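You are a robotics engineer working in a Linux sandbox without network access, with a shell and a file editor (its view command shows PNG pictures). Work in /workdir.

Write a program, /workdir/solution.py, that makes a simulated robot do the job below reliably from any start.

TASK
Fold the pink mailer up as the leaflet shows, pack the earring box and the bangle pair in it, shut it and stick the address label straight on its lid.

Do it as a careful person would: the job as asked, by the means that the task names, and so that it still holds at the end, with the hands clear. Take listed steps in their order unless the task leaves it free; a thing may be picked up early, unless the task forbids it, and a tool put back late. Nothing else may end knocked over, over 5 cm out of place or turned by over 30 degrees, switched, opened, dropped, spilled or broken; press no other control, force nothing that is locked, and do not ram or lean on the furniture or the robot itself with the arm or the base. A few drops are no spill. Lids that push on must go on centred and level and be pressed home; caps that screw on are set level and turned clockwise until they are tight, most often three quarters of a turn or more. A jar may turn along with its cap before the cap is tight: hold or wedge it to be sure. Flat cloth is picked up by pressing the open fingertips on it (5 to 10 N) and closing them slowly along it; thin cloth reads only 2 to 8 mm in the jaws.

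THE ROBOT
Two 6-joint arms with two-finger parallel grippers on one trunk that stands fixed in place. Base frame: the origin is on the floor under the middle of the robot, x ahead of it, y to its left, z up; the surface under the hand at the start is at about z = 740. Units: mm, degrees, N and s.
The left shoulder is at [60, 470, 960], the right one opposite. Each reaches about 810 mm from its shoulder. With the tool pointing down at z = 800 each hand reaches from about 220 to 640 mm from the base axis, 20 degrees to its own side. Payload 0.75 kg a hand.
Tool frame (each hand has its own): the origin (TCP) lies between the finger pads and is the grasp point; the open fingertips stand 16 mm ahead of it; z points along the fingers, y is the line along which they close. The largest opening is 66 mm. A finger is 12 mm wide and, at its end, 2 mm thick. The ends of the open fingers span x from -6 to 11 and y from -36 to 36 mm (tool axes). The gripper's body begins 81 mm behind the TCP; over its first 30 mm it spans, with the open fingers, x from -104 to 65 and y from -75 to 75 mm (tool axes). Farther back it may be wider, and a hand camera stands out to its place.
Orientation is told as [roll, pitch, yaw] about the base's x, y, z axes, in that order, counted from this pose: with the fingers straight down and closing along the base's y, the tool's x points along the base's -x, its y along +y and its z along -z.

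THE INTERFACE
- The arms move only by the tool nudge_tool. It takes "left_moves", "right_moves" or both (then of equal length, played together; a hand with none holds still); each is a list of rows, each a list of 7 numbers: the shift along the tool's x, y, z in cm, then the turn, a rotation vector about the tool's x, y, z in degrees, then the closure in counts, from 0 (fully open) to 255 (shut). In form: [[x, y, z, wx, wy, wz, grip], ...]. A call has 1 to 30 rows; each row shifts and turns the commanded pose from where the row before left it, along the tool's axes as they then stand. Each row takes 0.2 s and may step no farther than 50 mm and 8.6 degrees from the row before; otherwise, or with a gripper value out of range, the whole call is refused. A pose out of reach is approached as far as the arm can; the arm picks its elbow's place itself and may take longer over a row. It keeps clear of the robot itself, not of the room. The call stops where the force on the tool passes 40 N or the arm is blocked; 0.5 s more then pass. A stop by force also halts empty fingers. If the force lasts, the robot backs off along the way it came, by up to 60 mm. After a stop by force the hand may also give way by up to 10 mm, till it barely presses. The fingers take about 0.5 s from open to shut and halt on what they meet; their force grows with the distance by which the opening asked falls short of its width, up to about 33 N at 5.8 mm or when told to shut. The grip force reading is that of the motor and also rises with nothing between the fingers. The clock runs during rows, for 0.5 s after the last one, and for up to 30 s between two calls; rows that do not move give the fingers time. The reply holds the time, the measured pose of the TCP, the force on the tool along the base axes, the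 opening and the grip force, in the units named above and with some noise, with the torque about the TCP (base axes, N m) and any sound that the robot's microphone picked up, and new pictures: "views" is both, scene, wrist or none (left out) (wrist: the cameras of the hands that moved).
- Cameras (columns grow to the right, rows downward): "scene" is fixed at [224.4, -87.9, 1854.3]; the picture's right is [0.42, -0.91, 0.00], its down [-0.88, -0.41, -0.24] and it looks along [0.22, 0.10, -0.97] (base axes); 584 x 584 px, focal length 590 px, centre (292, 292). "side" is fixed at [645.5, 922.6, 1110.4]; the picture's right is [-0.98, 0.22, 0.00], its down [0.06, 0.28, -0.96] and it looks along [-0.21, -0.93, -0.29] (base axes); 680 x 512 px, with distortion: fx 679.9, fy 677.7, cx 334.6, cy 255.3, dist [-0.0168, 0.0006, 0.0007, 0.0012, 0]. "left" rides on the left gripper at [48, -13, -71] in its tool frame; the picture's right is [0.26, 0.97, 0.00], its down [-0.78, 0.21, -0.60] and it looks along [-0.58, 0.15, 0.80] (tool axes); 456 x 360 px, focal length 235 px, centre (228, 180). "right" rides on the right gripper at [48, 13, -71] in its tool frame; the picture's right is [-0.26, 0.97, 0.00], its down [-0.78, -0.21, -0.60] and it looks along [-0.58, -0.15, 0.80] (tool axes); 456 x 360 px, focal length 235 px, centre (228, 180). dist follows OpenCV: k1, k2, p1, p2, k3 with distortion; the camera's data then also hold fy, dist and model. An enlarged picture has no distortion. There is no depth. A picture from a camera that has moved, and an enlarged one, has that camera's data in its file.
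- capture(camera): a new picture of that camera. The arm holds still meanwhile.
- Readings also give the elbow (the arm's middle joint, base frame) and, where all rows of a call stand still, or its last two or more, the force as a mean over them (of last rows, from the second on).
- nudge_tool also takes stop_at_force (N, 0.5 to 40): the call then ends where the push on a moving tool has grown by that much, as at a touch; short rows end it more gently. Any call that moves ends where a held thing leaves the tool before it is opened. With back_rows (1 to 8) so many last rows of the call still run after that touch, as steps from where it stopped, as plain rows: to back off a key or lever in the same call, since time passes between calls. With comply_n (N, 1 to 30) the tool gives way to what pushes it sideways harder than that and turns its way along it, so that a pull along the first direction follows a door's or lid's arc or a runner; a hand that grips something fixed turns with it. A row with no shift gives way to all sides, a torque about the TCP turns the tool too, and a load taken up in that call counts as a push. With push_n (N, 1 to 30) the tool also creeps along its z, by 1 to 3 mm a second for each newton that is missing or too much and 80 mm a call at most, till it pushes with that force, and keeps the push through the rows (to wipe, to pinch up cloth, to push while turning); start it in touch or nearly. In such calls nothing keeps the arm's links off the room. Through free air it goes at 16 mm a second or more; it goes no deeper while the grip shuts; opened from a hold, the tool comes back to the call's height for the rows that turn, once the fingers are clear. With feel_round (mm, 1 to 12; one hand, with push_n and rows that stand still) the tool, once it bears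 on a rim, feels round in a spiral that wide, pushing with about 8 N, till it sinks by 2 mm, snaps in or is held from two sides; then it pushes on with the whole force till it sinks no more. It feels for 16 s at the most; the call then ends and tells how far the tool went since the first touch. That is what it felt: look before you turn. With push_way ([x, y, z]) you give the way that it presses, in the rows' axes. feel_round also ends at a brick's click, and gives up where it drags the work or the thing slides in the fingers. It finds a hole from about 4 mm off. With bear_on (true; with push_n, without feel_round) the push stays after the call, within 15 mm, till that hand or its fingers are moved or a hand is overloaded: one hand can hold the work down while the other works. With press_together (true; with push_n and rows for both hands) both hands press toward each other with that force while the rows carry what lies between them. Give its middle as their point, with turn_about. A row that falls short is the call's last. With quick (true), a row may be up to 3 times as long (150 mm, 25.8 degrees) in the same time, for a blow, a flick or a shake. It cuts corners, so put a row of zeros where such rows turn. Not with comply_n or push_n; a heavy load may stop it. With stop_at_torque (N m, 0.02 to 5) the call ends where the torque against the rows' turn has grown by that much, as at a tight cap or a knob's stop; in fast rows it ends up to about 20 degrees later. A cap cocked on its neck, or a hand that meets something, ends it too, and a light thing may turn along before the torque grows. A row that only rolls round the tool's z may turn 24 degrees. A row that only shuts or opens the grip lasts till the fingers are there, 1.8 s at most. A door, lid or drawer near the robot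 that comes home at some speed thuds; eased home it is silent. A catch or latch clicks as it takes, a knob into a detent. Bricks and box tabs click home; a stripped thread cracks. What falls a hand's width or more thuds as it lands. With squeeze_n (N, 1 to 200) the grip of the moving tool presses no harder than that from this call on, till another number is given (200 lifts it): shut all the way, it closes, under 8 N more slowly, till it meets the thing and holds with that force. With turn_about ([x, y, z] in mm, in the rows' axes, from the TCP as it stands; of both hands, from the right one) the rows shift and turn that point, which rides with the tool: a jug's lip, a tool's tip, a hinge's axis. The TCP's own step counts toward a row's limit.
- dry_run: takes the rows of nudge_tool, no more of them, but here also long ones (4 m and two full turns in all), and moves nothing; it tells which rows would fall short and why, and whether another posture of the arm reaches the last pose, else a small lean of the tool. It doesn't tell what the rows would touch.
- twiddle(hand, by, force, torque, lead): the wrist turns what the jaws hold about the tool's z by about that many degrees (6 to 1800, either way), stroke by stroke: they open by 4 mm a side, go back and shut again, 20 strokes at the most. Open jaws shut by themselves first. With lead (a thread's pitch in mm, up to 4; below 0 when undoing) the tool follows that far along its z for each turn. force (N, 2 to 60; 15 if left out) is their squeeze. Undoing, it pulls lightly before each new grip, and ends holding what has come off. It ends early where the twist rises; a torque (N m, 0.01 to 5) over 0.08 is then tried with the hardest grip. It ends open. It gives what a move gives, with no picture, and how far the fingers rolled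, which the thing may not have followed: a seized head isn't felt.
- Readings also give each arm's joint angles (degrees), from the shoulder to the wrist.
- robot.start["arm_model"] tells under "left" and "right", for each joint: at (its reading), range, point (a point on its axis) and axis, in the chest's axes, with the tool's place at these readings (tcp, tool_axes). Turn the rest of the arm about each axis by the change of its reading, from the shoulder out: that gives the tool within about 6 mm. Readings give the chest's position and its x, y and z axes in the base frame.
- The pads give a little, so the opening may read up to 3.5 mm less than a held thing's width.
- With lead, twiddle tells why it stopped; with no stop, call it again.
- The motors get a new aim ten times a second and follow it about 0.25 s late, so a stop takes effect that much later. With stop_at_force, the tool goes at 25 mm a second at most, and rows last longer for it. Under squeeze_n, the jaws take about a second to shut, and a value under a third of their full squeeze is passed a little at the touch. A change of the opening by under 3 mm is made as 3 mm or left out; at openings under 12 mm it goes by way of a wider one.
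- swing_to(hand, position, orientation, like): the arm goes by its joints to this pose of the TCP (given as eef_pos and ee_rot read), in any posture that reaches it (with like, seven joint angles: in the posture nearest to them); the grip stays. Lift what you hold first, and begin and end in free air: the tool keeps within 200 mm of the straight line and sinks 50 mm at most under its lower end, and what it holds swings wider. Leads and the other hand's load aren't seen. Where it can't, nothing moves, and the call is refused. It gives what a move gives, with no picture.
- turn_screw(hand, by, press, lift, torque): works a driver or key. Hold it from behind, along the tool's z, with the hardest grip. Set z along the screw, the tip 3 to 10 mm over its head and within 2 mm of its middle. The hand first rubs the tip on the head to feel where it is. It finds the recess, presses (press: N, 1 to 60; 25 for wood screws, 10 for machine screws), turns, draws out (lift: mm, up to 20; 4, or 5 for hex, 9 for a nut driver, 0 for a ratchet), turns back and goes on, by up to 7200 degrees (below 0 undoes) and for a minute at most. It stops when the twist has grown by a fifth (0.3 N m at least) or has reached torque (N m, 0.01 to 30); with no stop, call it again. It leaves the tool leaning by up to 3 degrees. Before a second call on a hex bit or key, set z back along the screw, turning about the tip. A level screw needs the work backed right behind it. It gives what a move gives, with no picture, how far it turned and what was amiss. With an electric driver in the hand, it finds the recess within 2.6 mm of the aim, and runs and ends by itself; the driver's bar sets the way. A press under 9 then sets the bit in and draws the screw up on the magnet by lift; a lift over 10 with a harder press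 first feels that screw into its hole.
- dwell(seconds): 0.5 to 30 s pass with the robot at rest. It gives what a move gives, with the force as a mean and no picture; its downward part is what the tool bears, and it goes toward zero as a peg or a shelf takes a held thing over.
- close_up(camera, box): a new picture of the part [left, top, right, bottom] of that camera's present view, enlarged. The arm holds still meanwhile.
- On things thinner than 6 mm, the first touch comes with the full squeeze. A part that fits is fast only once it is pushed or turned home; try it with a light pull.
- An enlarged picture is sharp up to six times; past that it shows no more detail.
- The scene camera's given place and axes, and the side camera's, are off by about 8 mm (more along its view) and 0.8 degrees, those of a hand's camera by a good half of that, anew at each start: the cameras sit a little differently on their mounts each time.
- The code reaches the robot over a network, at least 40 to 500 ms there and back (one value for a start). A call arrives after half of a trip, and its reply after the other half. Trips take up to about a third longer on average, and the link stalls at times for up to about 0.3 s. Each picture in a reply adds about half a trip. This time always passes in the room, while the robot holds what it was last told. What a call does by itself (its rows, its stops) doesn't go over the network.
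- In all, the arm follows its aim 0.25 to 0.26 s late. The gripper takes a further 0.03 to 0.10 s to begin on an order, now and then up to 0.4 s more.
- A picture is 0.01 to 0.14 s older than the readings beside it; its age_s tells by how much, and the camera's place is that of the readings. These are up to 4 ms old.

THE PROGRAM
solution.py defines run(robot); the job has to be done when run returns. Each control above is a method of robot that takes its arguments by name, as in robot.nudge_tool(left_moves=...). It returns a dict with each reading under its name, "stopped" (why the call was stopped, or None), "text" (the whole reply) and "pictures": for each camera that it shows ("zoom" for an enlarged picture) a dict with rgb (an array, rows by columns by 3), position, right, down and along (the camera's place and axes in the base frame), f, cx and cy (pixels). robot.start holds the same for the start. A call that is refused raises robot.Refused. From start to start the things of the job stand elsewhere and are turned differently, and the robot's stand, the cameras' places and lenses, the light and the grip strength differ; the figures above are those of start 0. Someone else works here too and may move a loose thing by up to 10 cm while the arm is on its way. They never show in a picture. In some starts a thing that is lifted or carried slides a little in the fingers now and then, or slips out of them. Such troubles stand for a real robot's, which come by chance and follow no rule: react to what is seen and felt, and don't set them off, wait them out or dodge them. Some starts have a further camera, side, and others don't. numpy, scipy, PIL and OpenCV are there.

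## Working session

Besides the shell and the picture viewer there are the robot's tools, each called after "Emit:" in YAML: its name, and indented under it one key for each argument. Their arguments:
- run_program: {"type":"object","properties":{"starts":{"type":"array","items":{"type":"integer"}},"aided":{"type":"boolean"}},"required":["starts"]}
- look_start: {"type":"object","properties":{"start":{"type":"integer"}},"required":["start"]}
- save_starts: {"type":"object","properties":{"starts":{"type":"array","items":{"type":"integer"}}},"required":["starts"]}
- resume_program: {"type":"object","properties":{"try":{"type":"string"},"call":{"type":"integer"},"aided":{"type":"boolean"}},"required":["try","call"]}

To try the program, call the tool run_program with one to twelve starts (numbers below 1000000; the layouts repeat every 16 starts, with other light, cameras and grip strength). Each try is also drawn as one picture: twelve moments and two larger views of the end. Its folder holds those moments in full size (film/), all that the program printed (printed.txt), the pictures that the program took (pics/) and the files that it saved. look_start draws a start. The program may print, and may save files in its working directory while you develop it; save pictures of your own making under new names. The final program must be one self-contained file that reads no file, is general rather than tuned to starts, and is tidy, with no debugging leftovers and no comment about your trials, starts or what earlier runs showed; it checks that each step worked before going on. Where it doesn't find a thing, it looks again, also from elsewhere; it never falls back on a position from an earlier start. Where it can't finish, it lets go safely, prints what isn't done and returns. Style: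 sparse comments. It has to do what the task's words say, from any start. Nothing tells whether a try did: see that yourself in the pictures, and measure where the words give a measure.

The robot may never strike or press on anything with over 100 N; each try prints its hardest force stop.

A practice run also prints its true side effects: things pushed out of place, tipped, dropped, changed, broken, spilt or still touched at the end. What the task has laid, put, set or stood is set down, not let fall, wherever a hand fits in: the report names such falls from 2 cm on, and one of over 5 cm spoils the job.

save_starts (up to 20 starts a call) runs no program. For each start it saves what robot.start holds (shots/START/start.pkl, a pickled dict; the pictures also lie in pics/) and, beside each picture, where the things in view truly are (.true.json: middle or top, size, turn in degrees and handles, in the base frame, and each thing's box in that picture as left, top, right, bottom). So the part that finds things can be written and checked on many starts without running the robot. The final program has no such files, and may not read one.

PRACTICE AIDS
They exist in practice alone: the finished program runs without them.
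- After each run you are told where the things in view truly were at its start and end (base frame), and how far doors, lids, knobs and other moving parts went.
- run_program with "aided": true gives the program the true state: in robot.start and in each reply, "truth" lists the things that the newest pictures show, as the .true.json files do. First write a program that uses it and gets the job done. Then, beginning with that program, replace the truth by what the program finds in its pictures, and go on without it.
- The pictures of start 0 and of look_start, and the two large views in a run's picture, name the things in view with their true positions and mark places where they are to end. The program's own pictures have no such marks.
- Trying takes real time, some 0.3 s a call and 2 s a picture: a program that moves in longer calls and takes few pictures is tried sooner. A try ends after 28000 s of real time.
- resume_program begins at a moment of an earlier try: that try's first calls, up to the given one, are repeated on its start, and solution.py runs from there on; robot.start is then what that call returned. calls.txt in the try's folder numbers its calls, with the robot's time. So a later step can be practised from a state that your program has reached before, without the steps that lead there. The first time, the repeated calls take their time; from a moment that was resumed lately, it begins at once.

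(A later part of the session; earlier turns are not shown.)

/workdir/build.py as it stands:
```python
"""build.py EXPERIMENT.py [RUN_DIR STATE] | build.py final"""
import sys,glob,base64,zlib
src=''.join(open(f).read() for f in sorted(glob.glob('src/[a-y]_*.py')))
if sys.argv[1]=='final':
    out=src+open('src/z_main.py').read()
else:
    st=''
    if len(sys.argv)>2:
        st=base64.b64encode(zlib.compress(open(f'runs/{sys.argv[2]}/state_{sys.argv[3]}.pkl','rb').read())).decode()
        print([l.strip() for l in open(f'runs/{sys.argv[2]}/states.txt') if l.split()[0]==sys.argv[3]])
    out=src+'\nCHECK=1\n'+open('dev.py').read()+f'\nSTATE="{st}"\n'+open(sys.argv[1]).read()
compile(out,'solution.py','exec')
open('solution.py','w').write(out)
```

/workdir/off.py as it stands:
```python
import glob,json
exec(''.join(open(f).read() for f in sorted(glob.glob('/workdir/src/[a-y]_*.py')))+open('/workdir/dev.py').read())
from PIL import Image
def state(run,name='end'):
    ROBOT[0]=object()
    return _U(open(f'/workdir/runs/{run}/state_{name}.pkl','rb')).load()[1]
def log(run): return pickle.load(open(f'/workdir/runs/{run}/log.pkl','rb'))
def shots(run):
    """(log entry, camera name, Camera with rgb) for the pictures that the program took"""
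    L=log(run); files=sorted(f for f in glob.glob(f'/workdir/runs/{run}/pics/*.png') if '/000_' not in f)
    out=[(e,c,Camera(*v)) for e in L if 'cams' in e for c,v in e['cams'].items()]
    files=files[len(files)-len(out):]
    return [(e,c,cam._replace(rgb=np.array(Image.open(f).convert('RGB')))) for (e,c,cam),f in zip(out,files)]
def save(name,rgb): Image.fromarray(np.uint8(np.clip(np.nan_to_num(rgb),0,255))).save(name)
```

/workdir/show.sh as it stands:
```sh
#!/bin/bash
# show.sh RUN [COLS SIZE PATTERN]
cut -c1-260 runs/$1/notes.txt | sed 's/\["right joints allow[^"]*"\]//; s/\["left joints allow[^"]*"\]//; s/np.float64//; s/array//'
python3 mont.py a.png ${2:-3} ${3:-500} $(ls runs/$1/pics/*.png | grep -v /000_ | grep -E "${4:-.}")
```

View /workdir/a.png

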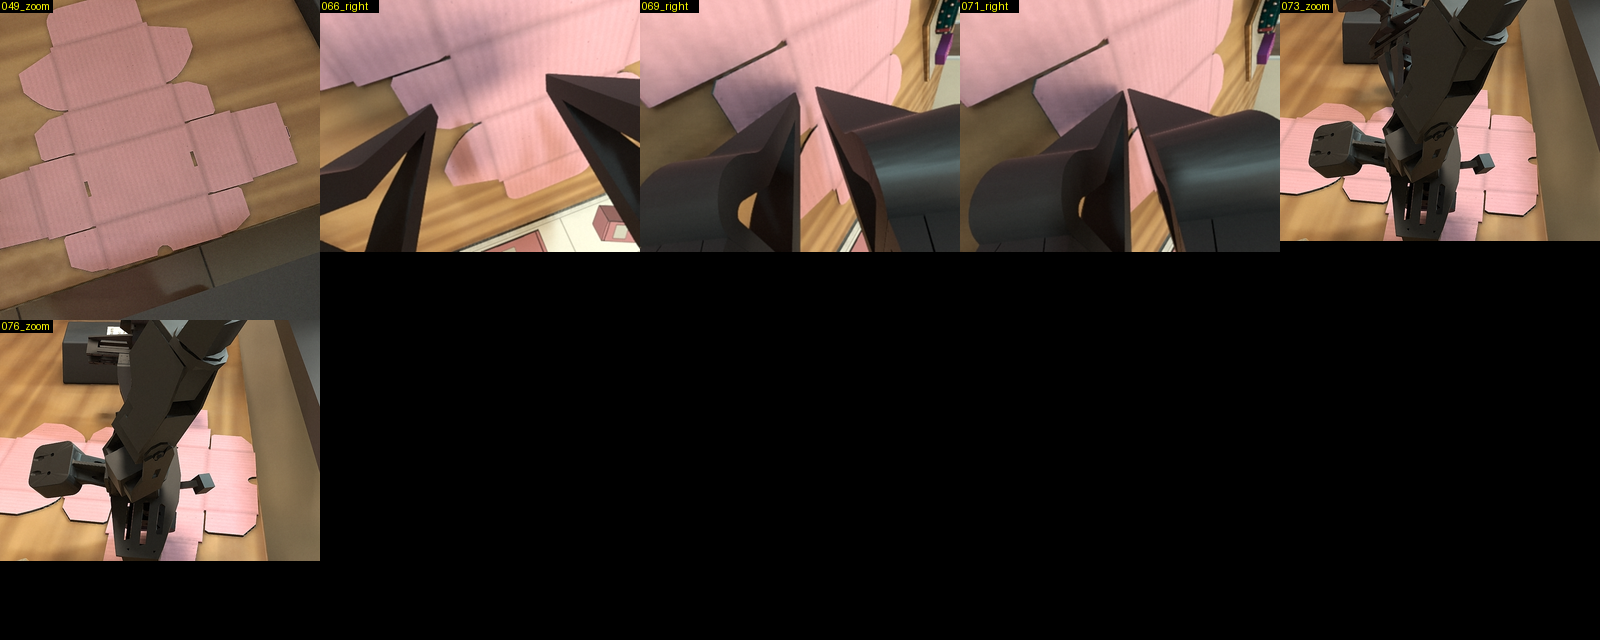

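```bash
cd /workdir && ls && wc -l src/*.py dev.py x/*.py build.py off.py show.sh && cat src/a_core.py
```

```text
a.png
build.py
dev.py
kin.py
lib0.py
mont.py
off.py
old
pics
rect.py
runs
shots
show.sh
solution.py
src
start0
t1.py
t2.py
t3.py
t4.py
t5.py
t_find.py
vis0.py
x
  327 src/a_core.py
  214 src/b_mailer.py
   45 src/c_job.py
  181 dev.py
   45 x/_.py
    6 x/e1.py
   13 x/e2.py
    9 x/e3.py
   14 x/e4.py
   14 x/e5.py
   27 x/e6.py
   11 x/e7.py
   14 x/e8.py
   31 x/h.py
   13 build.py
   14 off.py
    4 show.sh
  982 total
"""Fold the pink mailer, pack it, shut it and label it."""
from collections import namedtuple

import cv2
import numpy as np
from scipy.optimize import least_squares
from scipy.spatial.transform import Rotation

TABLE = 740.0
CARD = 2.9
TIP = np.array([3.5, 0.0, 16.0])
OPEN = 66.0
X, Y, Z = np.eye(3)

Pose = namedtuple("Pose", "p R gap")


class Trouble(Exception):
    """A step that could not be done."""


def turn(vector):
    return Rotation.from_rotvec(np.array(vector, float), degrees=True).as_matrix()


def turn_of(matrix):
    return Rotation.from_matrix(matrix).as_rotvec(degrees=True)


def spin(axis, degrees):
    c, s = cosd(degrees), sind(degrees)
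    x, y, z = axis
    cross = np.array([[0, -z, y], [z, 0, -x], [-y, x, 0]])
    return c * np.eye(3) + s * cross + (1 - c) * np.outer(axis, axis)


def cosd(degrees):
    return np.cos(np.radians(degrees))


def sind(degrees):
    return np.sin(np.radians(degrees))


def atand(y, x):
    return np.degrees(np.arctan2(y, x))


def wrap(degrees, period=360):
    return (degrees + period / 2) % period - period / 2


def norm(v):
    return float(np.linalg.norm(v))


def unit(v):
    return np.asarray(v, float) / norm(v)


def axes(z, x):
    """Tool axes with the fingers along z and the tool's x as near to x as can be."""
    z = unit(z)
    x = unit(np.asarray(x, float) - z * np.dot(x, z))
    return np.column_stack([x, np.cross(z, x), z])


DOWN = axes(-Z, -X)


def blend(a, b, t):
    return Pose(a.p + t * (b.p - a.p), a.R @ turn(t * turn_of(a.R.T @ b.R)), a.gap + t * (b.gap - a.gap))


def shifted(pose, by):
    return pose._replace(p=pose.p + by)


# ---------------------------------------------------------------- the arms

class Arm:
    """Kinematics, calibration and friction of one arm. Poses are those of the fingertips' middle."""

    LOW = np.array([-175, -104, 2, -175, -105, -175])
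    HIGH = np.array([175, 70, 178, 175, 126, 175])
    SOFT = np.array([0.65, 0.25, 0.27, 0.6, 0.5, 4.5])
    UPPER, FORE, HAND = np.array([60.0, 0, 300]), 300.0, 199.75

    def __init__(self, name, start):
        self.name = name
        self.side = 1 if name == "left" else -1
        self.shoulder = np.array(start["arm_model"][name]["point"][1]) + np.round(start["chest position"])
        self.offset = np.zeros(6)
        self.give = np.array([0, 0.108, 0.12, 0.8, 0.5, 0] if self.side > 0 else [0, 0.131, 0.06, 0.8, 0.85, 0])
        self.read(start)
        p, R = self.forward(self.q)
        camera = Camera.of(start["pictures"][name])
        self.mount = R.T @ camera.R, R.T @ (camera.p - p)
        self.restart(self.q)

    def chain(self, q):
        """TCP, tool axes, and each joint's point and axis."""
        R = spin(Z, -self.side * q[0])
        hinge = R[:, 1]
        R = R @ spin(Y, q[1])
        elbow = self.shoulder + R @ self.UPPER
        R = R @ spin(Y, q[2])
        fore = R[:, 2]
        wrist = elbow + self.FORE * fore
        R = R @ spin(Z, -self.side * q[3])
        pitch = R[:, 1]
        R = R @ spin(Y, q[4]) @ spin(Z, -self.side * q[5])
        points = np.array([self.shoulder, self.shoulder, elbow, wrist, wrist, wrist])
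        ways = np.array([-self.side * Z, hinge, hinge, -self.side * fore, pitch, -self.side * R[:, 2]])
        return wrist + self.HAND * R[:, 2], R, points, ways

    def forward(self, q):
        return self.chain(q)[:2]

    def solve(self, p, R, near):
        """Joint angles for a pose of the TCP, on the wrist's branch nearest to `near`."""
        d = p - self.HAND * R[:, 2] - self.shoulder
        upper, reach = norm(self.UPPER), norm(d)
        if not 60 < reach < upper + self.FORE - 2:
            raise Trouble(f"out of the {self.name} arm's reach")
        kink = atand(self.UPPER[0], self.UPPER[2])
        bend = np.degrees(np.arccos((reach ** 2 - upper ** 2 - self.FORE ** 2) / (2 * upper * self.FORE)))
        lift = atand(np.hypot(d[0], d[1]), d[2]) - atand(self.FORE * sind(bend), upper + self.FORE * cosd(bend))
        arm = [-self.side * atand(d[1], d[0]), lift - kink, bend + kink]
        W = (spin(Z, -self.side * arm[0]) @ spin(Y, arm[1] + arm[2])).T @ R
        roll, twist = -self.side * atand(W[1, 2], W[0, 2]), -self.side * atand(W[2, 1], -W[2, 0])
        pitch = atand(np.hypot(W[0, 2], W[1, 2]), W[2, 2])
        both = [np.array(arm + [wrap(roll + k), pitch * (-1 if k else 1), wrap(twist + k)]) for k in (0, 180)]
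        return min(both, key=lambda q: norm(q - near))

    def joints(self, pose, near=None):
        """The readings at which the fingertips truly stand at a pose."""
        near = self.q_goal if near is None else near
        q = self.solve(pose.p - pose.R @ TIP, pose.R, near + self.offset) - self.offset
        if (q < self.LOW + 2.5).any() or (q > self.HIGH - 2.5).any():
            raise Trouble(f"beyond the {self.name} arm's joint limits")
        return q

    def pose_at(self, q, gap):
        p, R = self.forward(q + self.offset)
        return Pose(p + R @ TIP, R, gap)

    def read(self, reply):
        R = Rotation.from_euler("xyz", reply[self.name + "_ee_rot"], degrees=True).as_matrix() @ DOWN
        rough = np.delete(reply[self.name + "_joint angles"], 2)
        fine = self.solve(np.array(reply[self.name + "_eef_pos"]), R, rough)
        self.q = (rough + fine) / 2 if abs(fine - rough).max() < 1 else rough
        self.width = reply[self.name + "_width"]
        self.force = np.array(reply[self.name + "_contact_force"])

    @property
    def here(self):
        return self.pose_at(self.q, self.width)

    @property
    def miss(self):
        return self.here.p - self.goal.p

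    def restart(self, q_aim):
        self.aim = self.forward(q_aim)
        self.q_goal = self.q.copy()
        self.goal = self.pose_at(self.q, self.width)
        self.lean = np.zeros(6)
        self.trim = np.zeros(6)

    def weight(self, q):
        """Each joint's torque from the arm's own weight, N m."""
        _, R, points, ways = self.chain(q)
        shoulder, elbow, wrist = points[1:4]
        fore = (wrist - elbow) / self.FORE
        parts = [(0.8, shoulder + 0.72 * (elbow - shoulder), 1), (0.79, elbow + 106 * fore, 2),
                 (0.32, elbow + 251 * fore, 3), (0.41, wrist + 47 * R[:, 2], 4), (0.7, wrist + R @ [-20, 0, 111], 5)]
        torque = np.zeros(6)
        for mass, centre, last in parts:
            lever = centre - points
            torque[:last + 1] += (9.81e-3 * mass * (ways[:, 1] * lever[:, 0] - ways[:, 0] * lever[:, 1]))[:last + 1]
        return torque

    def command(self, q):
        """The motors' aim that brings the joints to q against weight and friction."""
        self.lean = np.clip(self.lean + (q - self.q_goal) / 0.12, -1, 1)
        self.q_goal = q
        load = self.weight(q)
        friction = np.array([0.29, 0.25 + 0.046 * abs(load[1]), 0.4, 0.15, 0.12, 0.24])
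        return np.clip(q - self.give * load + self.lean * friction + self.trim, self.LOW + 0.5, self.HIGH - 0.5)

    def pressing(self, pose, force):
        """The pose to aim at for the fingertips to stay at `pose` and push with this force."""
        q = self.joints(pose)
        *_, points, ways = self.chain(q + self.offset)
        torque = (ways * np.cross((pose.p - points) / 1000, force)).sum(1)
        return self.pose_at(q + self.SOFT * torque, pose.gap)

    def row(self, q, gap):
        p, R = self.forward(self.command(q))
        old_p, old_R = self.aim
        self.aim = p, R
        grip = int(round(255 * (1 - np.clip(gap, 0, OPEN) / OPEN)))
        return (old_R.T @ (p - old_p) / 10).tolist() + turn_of(old_R.T @ R).tolist() + [grip]

    def correct(self):
        """Take what the joints still lack into the next command."""
        lack = self.q_goal - self.q
        for j in np.flatnonzero(abs(lack) > [0.06, 0.06, 0.08, 0.15, 0.15, 0.3]):
            self.trim[j] = np.clip(self.trim[j] + 0.8 * lack[j], -1.2, 1.2)
            self.lean[j] = np.sign(lack[j])

    def camera(self, picture):
        p, R = self.forward(self.q + self.offset)
        return Camera.of(picture)._replace(R=R @ self.mount[0], p=p + R @ self.mount[1])


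class Camera(namedtuple("Camera", "R p f centre rgb")):
    @classmethod
    def of(cls, picture):
        u, _, v = np.linalg.svd(np.column_stack([picture["right"], picture["down"], picture["along"]]))
        return cls(u @ v, np.array(picture["position"], float), picture["f"],
                   np.array([picture["cx"], picture["cy"]]), picture["rgb"])

    def project(self, points):
        d = (points - self.p) @ self.R
        return self.centre + self.f * d[..., :2] / np.maximum(d[..., 2:], 1)

    def cast(self, pixels, z):
        """Where the rays through these pixels meet the level plane at z."""
        d = (np.asarray(pixels, float) - self.centre) / self.f
        d = np.concatenate([d, np.ones_like(d[..., :1])], -1) @ self.R.T
        return self.p + d * (z - self.p[2]) / d[..., 2:]

    def moved(self, x):
        return self._replace(R=turn(x[3:6]) @ self.R, p=self.p + x[:3])


class Rig:
    """Both arms and the cameras."""

    def __init__(self, robot):
        self.robot = robot
        self.left, self.right = self.arms = Arm("left", robot.start), Arm("right", robot.start)
        self.scene = Camera.of(robot.start["pictures"]["scene"])
        self.heard = ""

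    def call(self, name, **arguments):
        reply = getattr(self.robot, name)(**arguments)
        self.heard += reply["text"]
        if "left_eef_pos" in reply:
            for arm in self.arms:
                arm.read(reply)
        return reply

    def swing(self, arm, pose):
        """Go to a pose through free air; this also makes the arm's aim known again."""
        q = arm.joints(pose, arm.q)
        p, R = arm.forward(q)
        angles = Rotation.from_matrix(R @ DOWN).as_euler("xyz", degrees=True)
        self.call("swing_to", hand=arm.name, position=p.tolist(), orientation=angles.tolist(),
                  like=np.insert(q, 2, 0).tolist())
        arm.restart(q)
        arm.goal, arm.q_goal = pose._replace(gap=arm.goal.gap), q

    def play(self, tracks, **options):
        """Run lists of (joints, gap), one entry for each row."""
        count = max(map(len, tracks.values()))
        for first in range(0, count, 30):
            rows = {}
            for arm, track in tracks.items():
                part = [track[min(i, len(track) - 1)] for i in range(first, min(first + 30, count))]
                rows[arm.name + "_moves"] = [arm.row(q, gap) for q, gap in part]
                arm.goal = arm.pose_at(*part[-1])
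            reply = self.call("nudge_tool", views="none", **rows, **options)
            if reply["stopped"] or "out of reach" in reply["text"]:
                for arm in tracks:
                    gap = arm.goal.gap
                    arm.restart(arm.q - arm.give * arm.weight(arm.q))
                    arm.goal = arm.goal._replace(gap=gap)
                raise Trouble(f"the arm was stopped: {reply['stopped']}")

    def move(self, ways, step=5.0, rest=0, by_joints=False, **options):
        """Lead each arm through its poses, `step` mm a row; the arms pass their n-th poses together."""
        ways = {arm: [arm.goal] + ([way] if isinstance(way, Pose) else list(way)) for arm, way in ways.items()}
        tracks = {arm: [(arm.q_goal, arm.goal.gap)] for arm in ways}
        for k in range(1, max(map(len, ways.values()))):
            legs = {arm: (way[min(k - 1, len(way) - 1)], way[min(k, len(way) - 1)]) for arm, way in ways.items()}
            ends = {arm: (tracks[arm][-1][0], arm.joints(b, tracks[arm][-1][0])) for arm, (a, b) in legs.items()}
            pace = min(1.5 + step / 3, 6.5)
            count = max(max(norm(b.p - a.p) / step, norm(turn_of(a.R.T @ b.R)) / pace,
                            abs(ends[arm][1] - ends[arm][0]).max() / (1.2 * pace), abs(b.gap - a.gap) / (3 * step))
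                        for arm, (a, b) in legs.items())
            count = max(1, int(np.ceil(count - 0.05)))
            for arm, (a, b) in legs.items():
                for t in np.arange(1, count + 1) / count:
                    pose = blend(a, b, t)
                    q = ends[arm][0] * (1 - t) + ends[arm][1] * t if by_joints else arm.joints(pose, tracks[arm][-1][0])
                    tracks[arm].append((q, pose.gap))
        self.play({arm: track[1:] + track[-1:] * rest for arm, track in tracks.items()}, **options)

    def settle(self, *arms, within=0.8, tries=3):
        """Work off what friction leaves between the fingertips and their goal, in free air."""
        for _ in range(tries):
            off = [arm for arm in arms if norm(arm.miss) > within]
            if not off:
                break
            for arm in off:
                arm.correct()
            self.play({arm: [(arm.q_goal, arm.goal.gap)] * 2 for arm in off})

    def look(self, arm):
        self.play({arm: [(arm.q_goal, arm.goal.gap)]})
        return arm.camera(self.call("capture", camera=arm.name)["pictures"][arm.name])

    def overview(self, points=None):
        """A picture of the scene camera, enlarged to take in these points."""
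        if points is None:
            picture = self.call("capture", camera="scene")["pictures"]["scene"]
        else:
            pixels = self.scene.project(np.asarray(points))
            size = np.array(self.scene.rgb.shape[1::-1])
            half = np.clip(np.ptp(pixels, axis=0).max() / 2, size.min() / 12, size.min() / 2)
            middle = np.clip((pixels.min(0) + pixels.max(0)) / 2, half, size - half)
            box = [int(v) for v in np.r_[middle - half, middle + half]]
            picture = self.call("close_up", camera="scene", box=box)["pictures"]["zoom"]
        return Camera.of(picture)._replace(R=self.scene.R, p=self.scene.p)
```

```bash
cd /workdir && cat src/b_mailer.py src/c_job.py
```

```text
# ---------------------------------------------------------------- the mailer's shape

def both_halves(half):
    return half + [(-x, y) for x, y in half[::-1]]


def blank_panels():
    """Each panel's parent, a point and the way of its crease, and its outline on the flat blank.

    The mailer's own axes: x to its right, y to its back, z up from the table under the floor's middle.
    """
    ear = [(80, 54.5), (122.8, 54.5), (126.9, 58.6), (126.9, 96.4), (102, 110.7), (80, 112.2)]
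    wing = [(72.4, 116.8), (80.8, 117.6), (89.5, 121.3), (98.7, 127), (107.9, 135.5), (116.6, 145.7),
            (125.6, 158.8), (125.6, 188.3), (72.4, 207.2)]
    panels = {
        "floor": (None, (0, 0), X, both_halves([(83.3, -51.5), (83.3, 51.5)])),
        "front": ("floor", (0, -51.5), -X,
                  both_halves([(0.01, -103.5), (7.6, -106.6), (10.7, -114.2), (80, -114.2), (80, -51.5)])),
        "back": ("floor", (0, 51.5), X, both_halves([(80, 51.5), (80, 114.6)])),
        "lid": ("back", (0, 114.6), X, both_halves([(72.4, 114.6), (72.4, 214.3)])),
        "tuck": ("lid", (0, 214.3), X,
                 both_halves([(67.2, 214.3), (67.2, 248.5), (65.5, 257), (61.2, 264), (54.3, 268.5), (44.6, 270.7)])),
    }
    for s in (1, -1):
        sided = {
            "outer": ("floor", 83.3, [(83.3, -51.5), (89, -52.8), (146.2, -52.8), (146.2, 52.8), (89, 52.8), (83.3, 51.5)]),
            "top": (("outer", s), 146.2, [(146.2, -48.7), (153.2, -48.7), (153.2, 48.7), (146.2, 48.7)]),
            "inner": (("top", s), 153.2, [(153.2, -48.7), (213.2, -45.8), (213.2, -10.2), (216, -8.5), (216, 8.5),
                                          (213.2, 10.2), (213.2, 45.8), (153.2, 48.7)]),
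            "front ear": ("front", 80, [(x, -y) for x, y in ear[::-1]]),
            "back ear": ("back", 80, ear),
            "wing": ("lid", 72.4, wing),
        }
        for name, (parent, crease, outline) in sided.items():
            panels[name, s] = (parent, (s * crease, 0), -s * Y, [(s * x, y) for x, y in outline[::s]])
    return {name: (parent, np.array([*point, CARD / 2]), way, np.array(outline, float))
            for name, (parent, point, way, outline) in panels.items()}


PANELS = blank_panels()
SLOTS = [np.array([(x - 2.3, -10.8), (x - 2.3, 10.8), (x + 2.3, 10.8), (x + 2.3, -10.8)]) for x in (76.5, -76.5)]


class Mailer:
    """Where the mailer stands and how far each crease is folded."""

    def __init__(self, x, y, yaw, folds=None):
        self.x, self.y, self.yaw = x, y, yaw
        self.folds = dict.fromkeys(PANELS, 0.0) | (folds or {})

    @property
    def R(self):
        return spin(Z, self.yaw)

    def at(self, points):
        return np.asarray(points, float) @ self.R.T + [self.x, self.y, TABLE]

    def own(self, points):
        return (np.asarray(points, float) - [self.x, self.y, TABLE]) @ self.R

    def frames(self):
        """For each panel, the turn and shift that take the flat blank's points to the base frame."""
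        found = {None: (self.R, self.at([0, 0, 0]))}
        for name, (parent, point, way, _) in PANELS.items():
            R, p = found[parent]
            fold = spin(way, self.folds[name])
            found[name] = R @ fold, p + R @ (point - fold @ point)
        return found


def flat_cells():
    """The blank as a picture of 1 mm cells; cell [i, j] lies at x = j - 230, y = i - 130."""
    cells = np.zeros((420, 460), np.uint8)
    for *_, outline in PANELS.values():
        cv2.fillPoly(cells, [np.int32(np.round((outline + [230, 130]) * 16))], 1, shift=4)
    return cells


def flat_edges(spacing=4.0):
    """Points along the flat blank's cut edges, on its upper face, and the edges' ways."""
    cells = cv2.morphologyEx(flat_cells(), cv2.MORPH_CLOSE, np.ones((5, 5), np.uint8))
    points, ways = [], []
    for outline, hole in [(panel[3], False) for panel in PANELS.values()] + [(slot, True) for slot in SLOTS]:
        for a, b in zip(outline, np.roll(outline, -1, 0)):
            count = int(norm(b - a) / spacing)
            for t in (np.arange(count) + 0.5) / count:
                way, point = unit(b - a), a + t * (b - a)
                j, i = np.round(point + 3 * np.array([way[1], -way[0]]) + [230, 130]).astype(int)
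                if hole or not cells[i, j]:
                    points.append([*point, CARD])
                    ways.append([*way, 0])
    return np.array(points), np.array(ways)


FLAT_POINTS, FLAT_WAYS = flat_edges()


# ---------------------------------------------------------------- seeing the flat blank

def sample(image, pixels, outside=np.nan):
    pixels = np.clip(pixels - 0.5, -9, 9999).astype(np.float32)
    return cv2.remap(image, pixels[..., 0], pixels[..., 1], cv2.INTER_LINEAR,
                     borderMode=cv2.BORDER_CONSTANT, borderValue=[outside] * 3)


def smooth(rgb, sigma=0.7):
    return cv2.GaussianBlur(rgb.astype(np.float32), (0, 0), sigma)


def magenta(rgb):
    """How far each pixel leans to pink rather than to wood, whatever its brightness."""
    r, g, b = np.moveaxis(np.log(smooth(rgb) + 12), -1, 0)
    return r + b - 2 * g


def from_above(camera, image, z, corner, shape, scale):
    """The picture laid out on the level plane at z; cell [i, j] lies at corner + scale * (j, i)."""
    j, i = np.meshgrid(np.arange(shape[1]), np.arange(shape[0]))
    points = np.dstack([corner[0] + scale * j, corner[1] + scale * i, np.full(shape, z)])
    return sample(image, camera.project(points))


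def find_blank(camera):
    """The flat blank in a picture of the whole table, or None."""
    corner, scale, reach = np.array([-220.0, -780.0]), 4.0, 72
    rgb = from_above(camera, camera.rgb.astype(np.float32), TABLE + CARD, corner, (390, 300), scale)
    lit = np.nan_to_num(rgb).max(2) > 95
    pink = np.where(lit, np.clip((magenta(np.nan_to_num(rgb)) - 0.05) / 0.12, -1, 1), 0).astype(np.float32)
    cells = flat_cells()
    rim = cv2.dilate(cells, np.ones((29, 29), np.uint8)) - cells
    shape = np.float32(cells - 1.5 * rim)
    j, i = np.meshgrid(*[scale * np.arange(-reach, reach + 1)] * 2)
    best = (-np.inf,)
    for yaw in range(0, 360, 3):
        own = np.dstack([i * sind(yaw) + j * cosd(yaw) + 230.5, i * cosd(yaw) - j * sind(yaw) + 130.5])
        _, score, _, place = cv2.minMaxLoc(cv2.matchTemplate(pink, sample(shape, own, 0), cv2.TM_CCORR))
        best = max(best, (score * scale ** 2 / cells.sum(), yaw, place))
    score, yaw, place = best
    return Mailer(*(corner + scale * (np.array(place) + reach)), wrap(yaw)) if score > 0.3 else None


def pink_image(rgb):
    """Pinkness for finding edges, with gaps where the dark robot is in the way."""
    image = smooth(rgb) @ np.float32([1, -2, 1])
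    dark = cv2.morphologyEx(np.uint8(rgb.max(2) < 75), cv2.MORPH_OPEN, np.ones((5, 5)))
    image[cv2.dilate(dark, np.ones((5, 5))) > 0] = np.nan
    return image


def seek_edges(camera, image, points, ways, reach, least=18):
    """For each point of an outline, the nearby pixel where the image falls off outward, and the way out."""
    pixels = camera.project(points)
    along = camera.project(points + 0.2 * ways) - pixels
    out = np.column_stack([-along[:, 1], along[:, 0]]) / np.maximum(np.hypot(*along.T), 1e-9)[:, None]
    steps = np.arange(-reach - 1.5, reach + 1.6, 0.25)
    values = sample(image, pixels[:, None] + out[:, None] * steps[:, None])
    fall, steps = np.nan_to_num(values[:, :-8] - values[:, 8:]), steps[4:-4]
    at, most = fall.argmax(1), fall.max(1)
    share = np.clip(fall - 0.6 * most[:, None], 0, None) * (abs(steps - steps[at, None]) < 2)
    offset = share @ steps / np.maximum(share.sum(1), 1e-9)
    return pixels + out * offset[:, None], out, (most > least) & (at > 0) & (at < len(steps) - 1)


def locate_camera(camera, mailer, reaches, doubt=(30, 6)):
    """The camera's pose that fits the flat blank's outline, and how many of its points fit."""
    image, points, ways = pink_image(camera.rgb), mailer.at(FLAT_POINTS), FLAT_WAYS @ mailer.R.T
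    doubt, x = np.repeat(doubt, 3), np.zeros(6)
    for reach in reaches:
        targets, out, ok = seek_edges(camera.moved(x), image, points, ways, reach)

        def misses(x):
            return np.r_[((camera.moved(x).project(points) - targets) * out).sum(1)[ok], 0.3 * x / doubt]

        fit = least_squares(misses, x, loss="cauchy", f_scale=max(0.4, reach / 6))
        x = fit.x
    return camera.moved(x), int((abs(fit.fun[:-6]) < 0.6).sum())


def locate_hand_camera(camera, mailer):
    tries = [locate_camera(camera.moved(np.r_[0, 0, 0, lean]), mailer, (25, 18, 12, 8, 5, 3))
             for lean in (0 * X, 3.5 * X, -3.5 * X, 3.5 * Y, -3.5 * Y, 4 * Z, -4 * Z)]
    return locate_camera(max(tries, key=lambda t: t[1])[0], mailer, (3, 2))


def calibrate(arms, mailer, sights):
    """Fit the joints' offsets, the cameras' mounts and the blank's place to (arm, joints, camera) sights."""
    doubt = np.r_[np.tile([0.8, 0.6, 0.6, 2.5, 1.5, 3, 5, 5, 5, 0.3, 0.3, 0.3], len(arms)), 20, 20, 4]

    def unpack(y):
        x = y * doubt
        found = {arm: (v[:6], (turn(v[9:]) @ arm.mount[0], arm.mount[1] + v[6:9]))
                 for arm, v in zip(arms, x[:-3].reshape(-1, 12))}
        return found, Mailer(mailer.x + x[-3], mailer.y + x[-2], mailer.yaw + x[-1])

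    def misses(y):
        found, placed = unpack(y)
        rest = []
        for arm, q, camera in sights:
            offset, mount = found[arm]
            p, R = arm.forward(q + offset)
            rest += [(placed.at(mailer.own(camera.p)) - p - R @ mount[1]) / 0.5,
                     turn_of(placed.R @ mailer.R.T @ camera.R @ (R @ mount[0]).T) / 0.12]
        return np.concatenate(rest + [y])

    fit = least_squares(misses, least_squares(misses, np.zeros(len(doubt))).x, loss="soft_l1", f_scale=2)
    found, placed = unpack(fit.x)
    if np.median(abs(fit.fun[:-len(doubt)])) > 2:
        raise Trouble("the hands' pictures of the blank do not agree")
    for arm, (offset, mount) in found.items():
        arm.offset, arm.mount = offset, mount
        arm.goal = arm.pose_at(arm.q_goal, arm.goal.gap)
    return placed


# ---------------------------------------------------------------- the job

class Job:
    def __init__(self, rig):
        self.rig = rig
        self.left, self.right = rig.arms
        self.mailer = None

    def pose(self, point, z, x, gap=0.0):
        """A pose told in the mailer's own axes."""
        return Pose(self.mailer.at(point), self.mailer.R @ axes(z, x), gap)

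    def parked(self, arm, gap=OPEN):
        return Pose(np.array([330.0, 400 * arm.side, 960]), DOWN, gap)

    def survey(self):
        """Find the blank, and calibrate the arms and cameras on it."""
        rig = self.rig
        for arm in rig.arms:
            rig.swing(arm, self.parked(arm))
        scene = rig.overview()
        self.mailer = find_blank(scene)
        if self.mailer is None:
            raise Trouble("the flat mailer is not to be seen")
        sights = []
        for arm in rig.arms:
            s = arm.side
            for roll, pitch, yaw, height in [(0, 0, 0, 160), (30, 0, 60, 130), (0, 0, 60, 150), (0, -25, 0, 140),
                                             (0, 0, -60, 150), (30, 0, -30, 130), (40, 0, 0, 110)]:
                R = Rotation.from_euler("xyz", [-s * roll, pitch, -s * yaw], degrees=True).as_matrix() @ DOWN
                gaze = R @ arm.mount[0][:, 2]
                p = self.mailer.at([0, 25, height]) - 0.45 * height * (gaze / -gaze[2] + Z)
                try:
                    rig.move({arm: Pose(p, R, OPEN)}, step=25, by_joints=True)
                except Trouble:
                    continue
                camera, count = locate_hand_camera(rig.look(arm), self.mailer)
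                if count > 60:
                    sights.append((arm, arm.q, camera))
            rig.move({arm: self.parked(arm)}, step=25, by_joints=True)
        self.sights = sights
        self.mailer = calibrate(rig.arms, self.mailer, sights)
        rig.scene = locate_camera(scene, self.mailer, (16, 12, 8, 5, 3, 2), (8, 0.8))[0]
```

```bash
cd /workdir && cat dev.py x/h.py build.py show.sh off.py; ls runs; ls x
```

```text
# ================= development layer
import pickle, io, base64, zlib, sys, traceback, time
np.set_printoptions(precision=1, suppress=True, linewidth=200)
LOG = []
NCALL = [0]
TRUTH = {}
SEEN = {}
_call = Rig.call


def _logged(self, name, **k):
    NCALL[0] += 1
    try:
        r = _call(self, name, **k)
    except Exception as e:
        LOG.append(dict(n=NCALL[0], name=name, refused=str(e)))
        raise
    e = dict(n=NCALL[0], name=name, args=k, reply={a: b for a, b in r.items() if a != 'pictures'},
             here={a.name: tuple(a.here) for a in self.arms}, goal={a.name: tuple(a.goal) for a in self.arms},
             q={a.name: a.q.copy() for a in self.arms}, qc={a.name: a.solve(*a.aim, a.q) for a in self.arms}, cams={})
    for c, pic in (r.get('pictures') or {}).items():
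        cam = Camera.of(pic)
        if c in ('left', 'right'):
            cam = getattr(self, c).camera(pic)
        elif c == 'scene' or k.get('camera') == 'scene':
            cam = cam._replace(R=self.scene.R, p=self.scene.p)
        e['cams'][c] = tuple(cam._replace(rgb=None))
    tr = r.get('truth')
    if tr and r.get('pictures'):
        for t in (tr['things'] if isinstance(tr, dict) else tr):
            TRUTH[t['name']] = dict(t, n=NCALL[0])
    LOG.append(e)
    return r


Rig.call = _logged
SHORT = {'front wall': 'F', 'back wall': 'B', 'lid': 'lid', 'tuck flap': 'tuck'}
for _s in ('left', 'right'):
    for _a, _b in [('outer wall', 'o'), ('wall top', 't'), ('inner wall', 'i'), ('front ear', 'fe'), ('back ear', 'be'), ('lid wing', 'w')]:
        SHORT[f'{_s} {_a}'] = _s[0].upper() + _b


def note(*a):
    with open('notes.txt', 'a') as f:
        print(f'{NCALL[0]}', ' '.join(' '.join(map(str, a)).replace('[ ', '[').split(' ')).replace('  ', ' ').replace('  ', ' '), file=f)


def arms_note(job, tag=''):
    out = []
    for a in job.rig.arms:
        if job.mailer is not None and norm(job.mailer.own(a.here.p)) < 330 and norm(a.here.p - SEEN.get(a.name, 0)) + abs(a.width - SEEN.get(a.name + 'w', 0)) > 0.7:
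            SEEN[a.name], SEEN[a.name + 'w'] = a.here.p, a.width
            out.append(f'{a.name[0].upper()} {job.mailer.own(a.here.p)} miss {a.miss @ job.mailer.R} w {a.width} F {np.round(a.force @ job.mailer.R).astype(int)}')
    snd = [l for l in LOG[-1].get('reply', {}).get('text', '').split('\n') if l and not l.startswith(('left_', 'right_', 'chest', 't:')) and 'joints allow' not in l] if LOG else ''
    note(tag, ' | '.join(out), snd or '')


def peek(job, tag='', cams=('side',)):
    n0 = NCALL[0]
    arms_note(job, tag)
    for c in cams:
        if c == 'side':
            cam = Camera.of(job.side_pic)
            px = cam.project(job.mailer.at([0, 20, 50]))
            h = 170 * cam.f / norm(cam.p - job.mailer.at([0, 0, 0]))
            x0, y0 = np.clip(px[0] - 1.2 * h, 0, 680 - 2.4 * h), np.clip(px[1] - .9 * h, 0, 512 - 1.8 * h)
            job.rig.call('close_up', camera='side', box=[int(x0), int(y0), int(x0 + 2.4 * h), int(y0 + 1.8 * h)])
        elif c == 'scene':
            job.rig.overview(job.mailer.at([[-220, -120, 0], [220, -120, 0], [-150, 200, 0], [150, 200, 0]]))
        else:
            job.rig.call('capture', camera=c)
    s = ' '.join(f"{SHORT.get(k[12:], k[12:])}={v['now']:.0f}" for k, v in sorted(TRUTH.items()) if v['n'] > n0 and 'now' in v and abs(v['now']) >= 1)
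    m = TRUTH.get('pink mailer')
    note('   truth:', s, '|', m and m['n'] > n0 and f"{job.mailer.own(m['centre'])} {wrap(m['yaw'] - job.mailer.yaw):.0f} {m.get('tilt')}")


class _P(pickle.Pickler):
    def persistent_id(self, o):
        if isinstance(o, type) and globals().get(o.__name__) is o and o.__module__ == Job.__module__:
            return 'c:' + o.__name__
        if o is ROBOT[0]:
            return 'robot'
        if isinstance(o, np.ndarray) and o.ndim == 3 and o.dtype == np.uint8 and o.size > 1e5:
            return 'img:%d,%d,%d' % o.shape


class _U(pickle.Unpickler):
    def persistent_load(self, i):
        if i == 'robot':
            return ROBOT[0]
        if i.startswith('img:'):
            return np.zeros([int(v) for v in i[4:].split(',')], np.uint8)
        return globals()[i[2:]]


ROBOT = [None]


def checkpoint(job, name):
    b = io.BytesIO()
    job.rig.heard = ''
    _P(b).dump((NCALL[0], job))
    open(f'state_{name}.pkl', 'wb').write(b.getvalue())
    open('states.txt', 'a').write(f'{name} {NCALL[0]}\n')


def run(robot):
    ROBOT[0] = robot
    try:
        if STATE:
            NCALL[0], job = _U(io.BytesIO(zlib.decompress(base64.b64decode(STATE)))).load()
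        else:
            job = Job(Rig(robot))
            job.side_pic = robot.start['pictures'].get('side')
        try:
            experiment(job)
        finally:
            checkpoint(job, 'end')
    except Exception:
        note(traceback.format_exc())
        print(traceback.format_exc()[-600:])
    finally:
        pickle.dump(LOG, open('log.pkl', 'wb'))


def _hexa(a, b, step=9):
    """surface points of the solid between two rectangles (x0,x1,y0,y1,z)"""
    a, b = np.array(a, float), np.array(b, float); out = []
    n = int(abs(a[4] - b[4]) / step) + 2
    for k, t in enumerate(np.linspace(0, 1, n)):
        x0, x1, y0, y1, z = a + t * (b - a)
        xs, ys = np.linspace(x0, x1, int(abs(x1 - x0) / step) + 2), np.linspace(y0, y1, int(abs(y1 - y0) / step) + 2)
        out += [(x, y, z) for i, x in enumerate(xs) for j, y in enumerate(ys) if k in (0, n - 1) or i in (0, len(xs) - 1) or j in (0, len(ys) - 1)]
    return np.array(out)


_FINGER = np.vstack([_hexa((-1.5, 8.5, 0, 2.4, 16), (-28, 22, 4.5, 27, -43), 5), _hexa((-28, 22, 4.5, 27, -43), (-20, 20, 5, 27, -81))])
_BODY = {s: dict(rail=_hexa((-38, 38, -75, 75, -81), (-38, 38, -75, 75, -112)), body=_hexa((-35, 35, -40, 40, -112), (-30, 30, -30, 30, -225), 14),
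                 d405=np.vstack([_hexa((-108, -66, -22, 22, -81), (-116, -70, -22, 22, -130)), _hexa((-66, -30, -15, 15, -105), (-66, -30, -15, 15, -150))]),
                 cam=_hexa((42, 65, -13 * s - 12, -13 * s + 12, -64), (42, 65, -13 * s - 12, -13 * s + 12, -92))) for s in (1, -1)}


def hand_parts(arm, pose):
    f = _FINGER + [0, pose.gap / 2, 0]
    parts = dict(_BODY[arm.side], fingers=np.vstack([f, f * [1, -1, 1]]))
    return {k: (v - TIP) @ pose.R.T + pose.p for k, v in parts.items()}


def clearance(job, poses):
    from scipy.spatial import cKDTree
    P = {a: hand_parts(a, p) for a, p in poses.items()}
    out = {}
    for a, parts in P.items():
        body = np.vstack([v for k, v in parts.items() if k != 'fingers'])
        out['table ' + a.name] = body[:, 2].min() - TABLE
        out['plate ' + a.name] = np.maximum(body[:, 0] - 178, body[:, 2] - 834).min()
    A, B = [np.vstack(list(p.values())) for p in P.values()]
    out['hands'] = cKDTree(A).query(B)[0].min()
    return out


_play = Rig.play


def _checked(self, tracks, **k):
    worst = {}
    n = max(map(len, tracks.values()))
    for i in list(range(0, n, 3)) + [n - 1]:
        poses = {a: a.pose_at(*tracks[a][min(i, len(tracks[a]) - 1)]) if a in tracks and norm(a.miss) < 5 else a.here for a in self.arms}
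        for key, v in clearance(None, poses).items():
            worst[key] = min(worst.get(key, 1e9), v)
    bad = {k: round(v) for k, v in worst.items() if v < (20 if k == 'hands' else 8)}
    if bad:
        note('  TIGHT', bad)
    return _play(self, tracks, **k)


if 'CHECK' in globals():
    Rig.play = _checked
def finger(job, point, z, x, gap, toward):
    P = job.pose(point, z, x, gap)
    y = P.R[:, 1] * np.sign(P.R[:, 1] @ job.mailer.R @ np.array(toward, float))
    return shifted(P, -y * gap / 2)
def tilt(e, az):
    return np.array([cosd(e) * cosd(az), cosd(e) * sind(az), -sind(e)])
def refind_flat(job, arm):
    cam = job.rig.look(arm); m = job.mailer
    seen, n = locate_hand_camera(cam, m)
    dR = cam.R @ seen.R.T; p = dR @ (m.at([0, 0, 0]) - seen.p) + cam.p
    job.mailer = Mailer(p[0], p[1], m.yaw + turn_of(dR)[2]); note('refound', n, m.own(p), turn_of(dR))
def hold(job, arm, x, y, z_dir, x_dir, force=16, above=60):
    P = lambda z: job.pose([x, y, z], z_dir, x_dir, 0)
    job.rig.move({arm: P(above)}, step=25, by_joints=True)
    job.rig.move({arm: P(9)}, step=12); job.rig.settle(arm)
    job.rig.move({arm: [P(3), arm.pressing(P(3), -force * Z)]}, step=3)
def pry(job, arm, crease, out, r, x_dir, angles=(10, 18, 26, 36, 46), e=75, N=6, P=20):
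    """crease: own point on the table under the crease; out: own unit way from the crease to the edge"""
    crease, out = np.array(crease, float), np.array(out, float); rig = job.rig
    z = -out * cosd(e) - Z * sind(e)
    f = lambda d, h: finger(job, crease + out * d + Z * h, z, x_dir, 66, out)
    pr = lambda a, N, T: arm.pressing(f(r * cosd(a), r * sind(a) + .3), job.mailer.R @ (-(out * cosd(a) + Z * sind(a)) * N + (Z * cosd(a) - out * sind(a)) * T))
    rig.move({arm: f(r + 6, 50)}, step=25, by_joints=True)
    rig.move({arm: f(r + 6, 6)}, step=12); rig.settle(arm)
    rig.move({arm: [f(r + 5, 0), pr(0, N, -1), pr(0, N, -P)]}, step=3); arms_note(job, 'seated')
    rig.move({arm: [pr(a, N, min(a / 6, 2)) for a in angles]}, step=3)
def ear_pose(job, s, end, th, zt, gap, r=30, d=8, xs=1):
    c = np.array([0, end * cosd(th), sind(th)])
    u = -unit(zt - (zt @ c) * c)
    p = np.array([80 * s, 51.5 * end, 1.45]) + r * c + d * u
    return job.pose(p, zt, -end * xs * c, gap)
"""build.py EXPERIMENT.py [RUN_DIR STATE] | build.py final"""
import sys,glob,base64,zlib
src=''.join(open(f).read() for f in sorted(glob.glob('src/[a-y]_*.py')))
if sys.argv[1]=='final':
    out=src+open('src/z_main.py').read()
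else:
    st=''
    if len(sys.argv)>2:
        st=base64.b64encode(zlib.compress(open(f'runs/{sys.argv[2]}/state_{sys.argv[3]}.pkl','rb').read())).decode()
        print([l.strip() for l in open(f'runs/{sys.argv[2]}/states.txt') if l.split()[0]==sys.argv[3]])
    out=src+'\nCHECK=1\n'+open('dev.py').read()+f'\nSTATE="{st}"\n'+open(sys.argv[1]).read()
compile(out,'solution.py','exec')
open('solution.py','w').write(out)
#!/bin/bash
# show.sh RUN [COLS SIZE PATTERN]
cut -c1-260 runs/$1/notes.txt | sed 's/\["right joints allow[^"]*"\]//; s/\["left joints allow[^"]*"\]//; s/np.float64//; s/array//'
python3 mont.py a.png ${2:-3} ${3:-500} $(ls runs/$1/pics/*.png | grep -v /000_ | grep -E "${4:-.}")
import glob,json
exec(''.join(open(f).read() for f in sorted(glob.glob('/workdir/src/[a-y]_*.py')))+open('/workdir/dev.py').read())
from PIL import Image
def state(run,name='end'):
    ROBOT[0]=object()
    return _U(open(f'/workdir/runs/{run}/state_{name}.pkl','rb')).load()[1]
def log(run): return pickle.load(open(f'/workdir/runs/{run}/log.pkl','rb'))
def shots(run):
    """(log entry, camera name, Camera with rgb) for the pictures that the program took"""
    L=log(run); files=sorted(f for f in glob.glob(f'/workdir/runs/{run}/pics/*.png') if '/000_' not in f)
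    out=[(e,c,Camera(*v)) for e in L if 'cams' in e for c,v in e['cams'].items()]
    files=files[len(files)-len(out):]
    return [(e,c,cam._replace(rgb=np.array(Image.open(f).convert('RGB')))) for (e,c,cam),f in zip(out,files)]
def save(name,rgb): Image.fromarray(np.uint8(np.clip(np.nan_to_num(rgb),0,255))).save(name)
002_start0
003_start3
004_start1
004_start10
005_start1
005_start10
005_start3
005_start6
006_start10
006_start3
007_start3
008_start3
009_start3
010_start3
011_start3
012_start3
013_start3
014_start3
015_start3
016_start3
017_start3
018_start3
019_start3
020_start3
_.py
e1.py
e2.py
e3.py
e4.py
e5.py
e6.py
e7.py
e8.py
h.py
```

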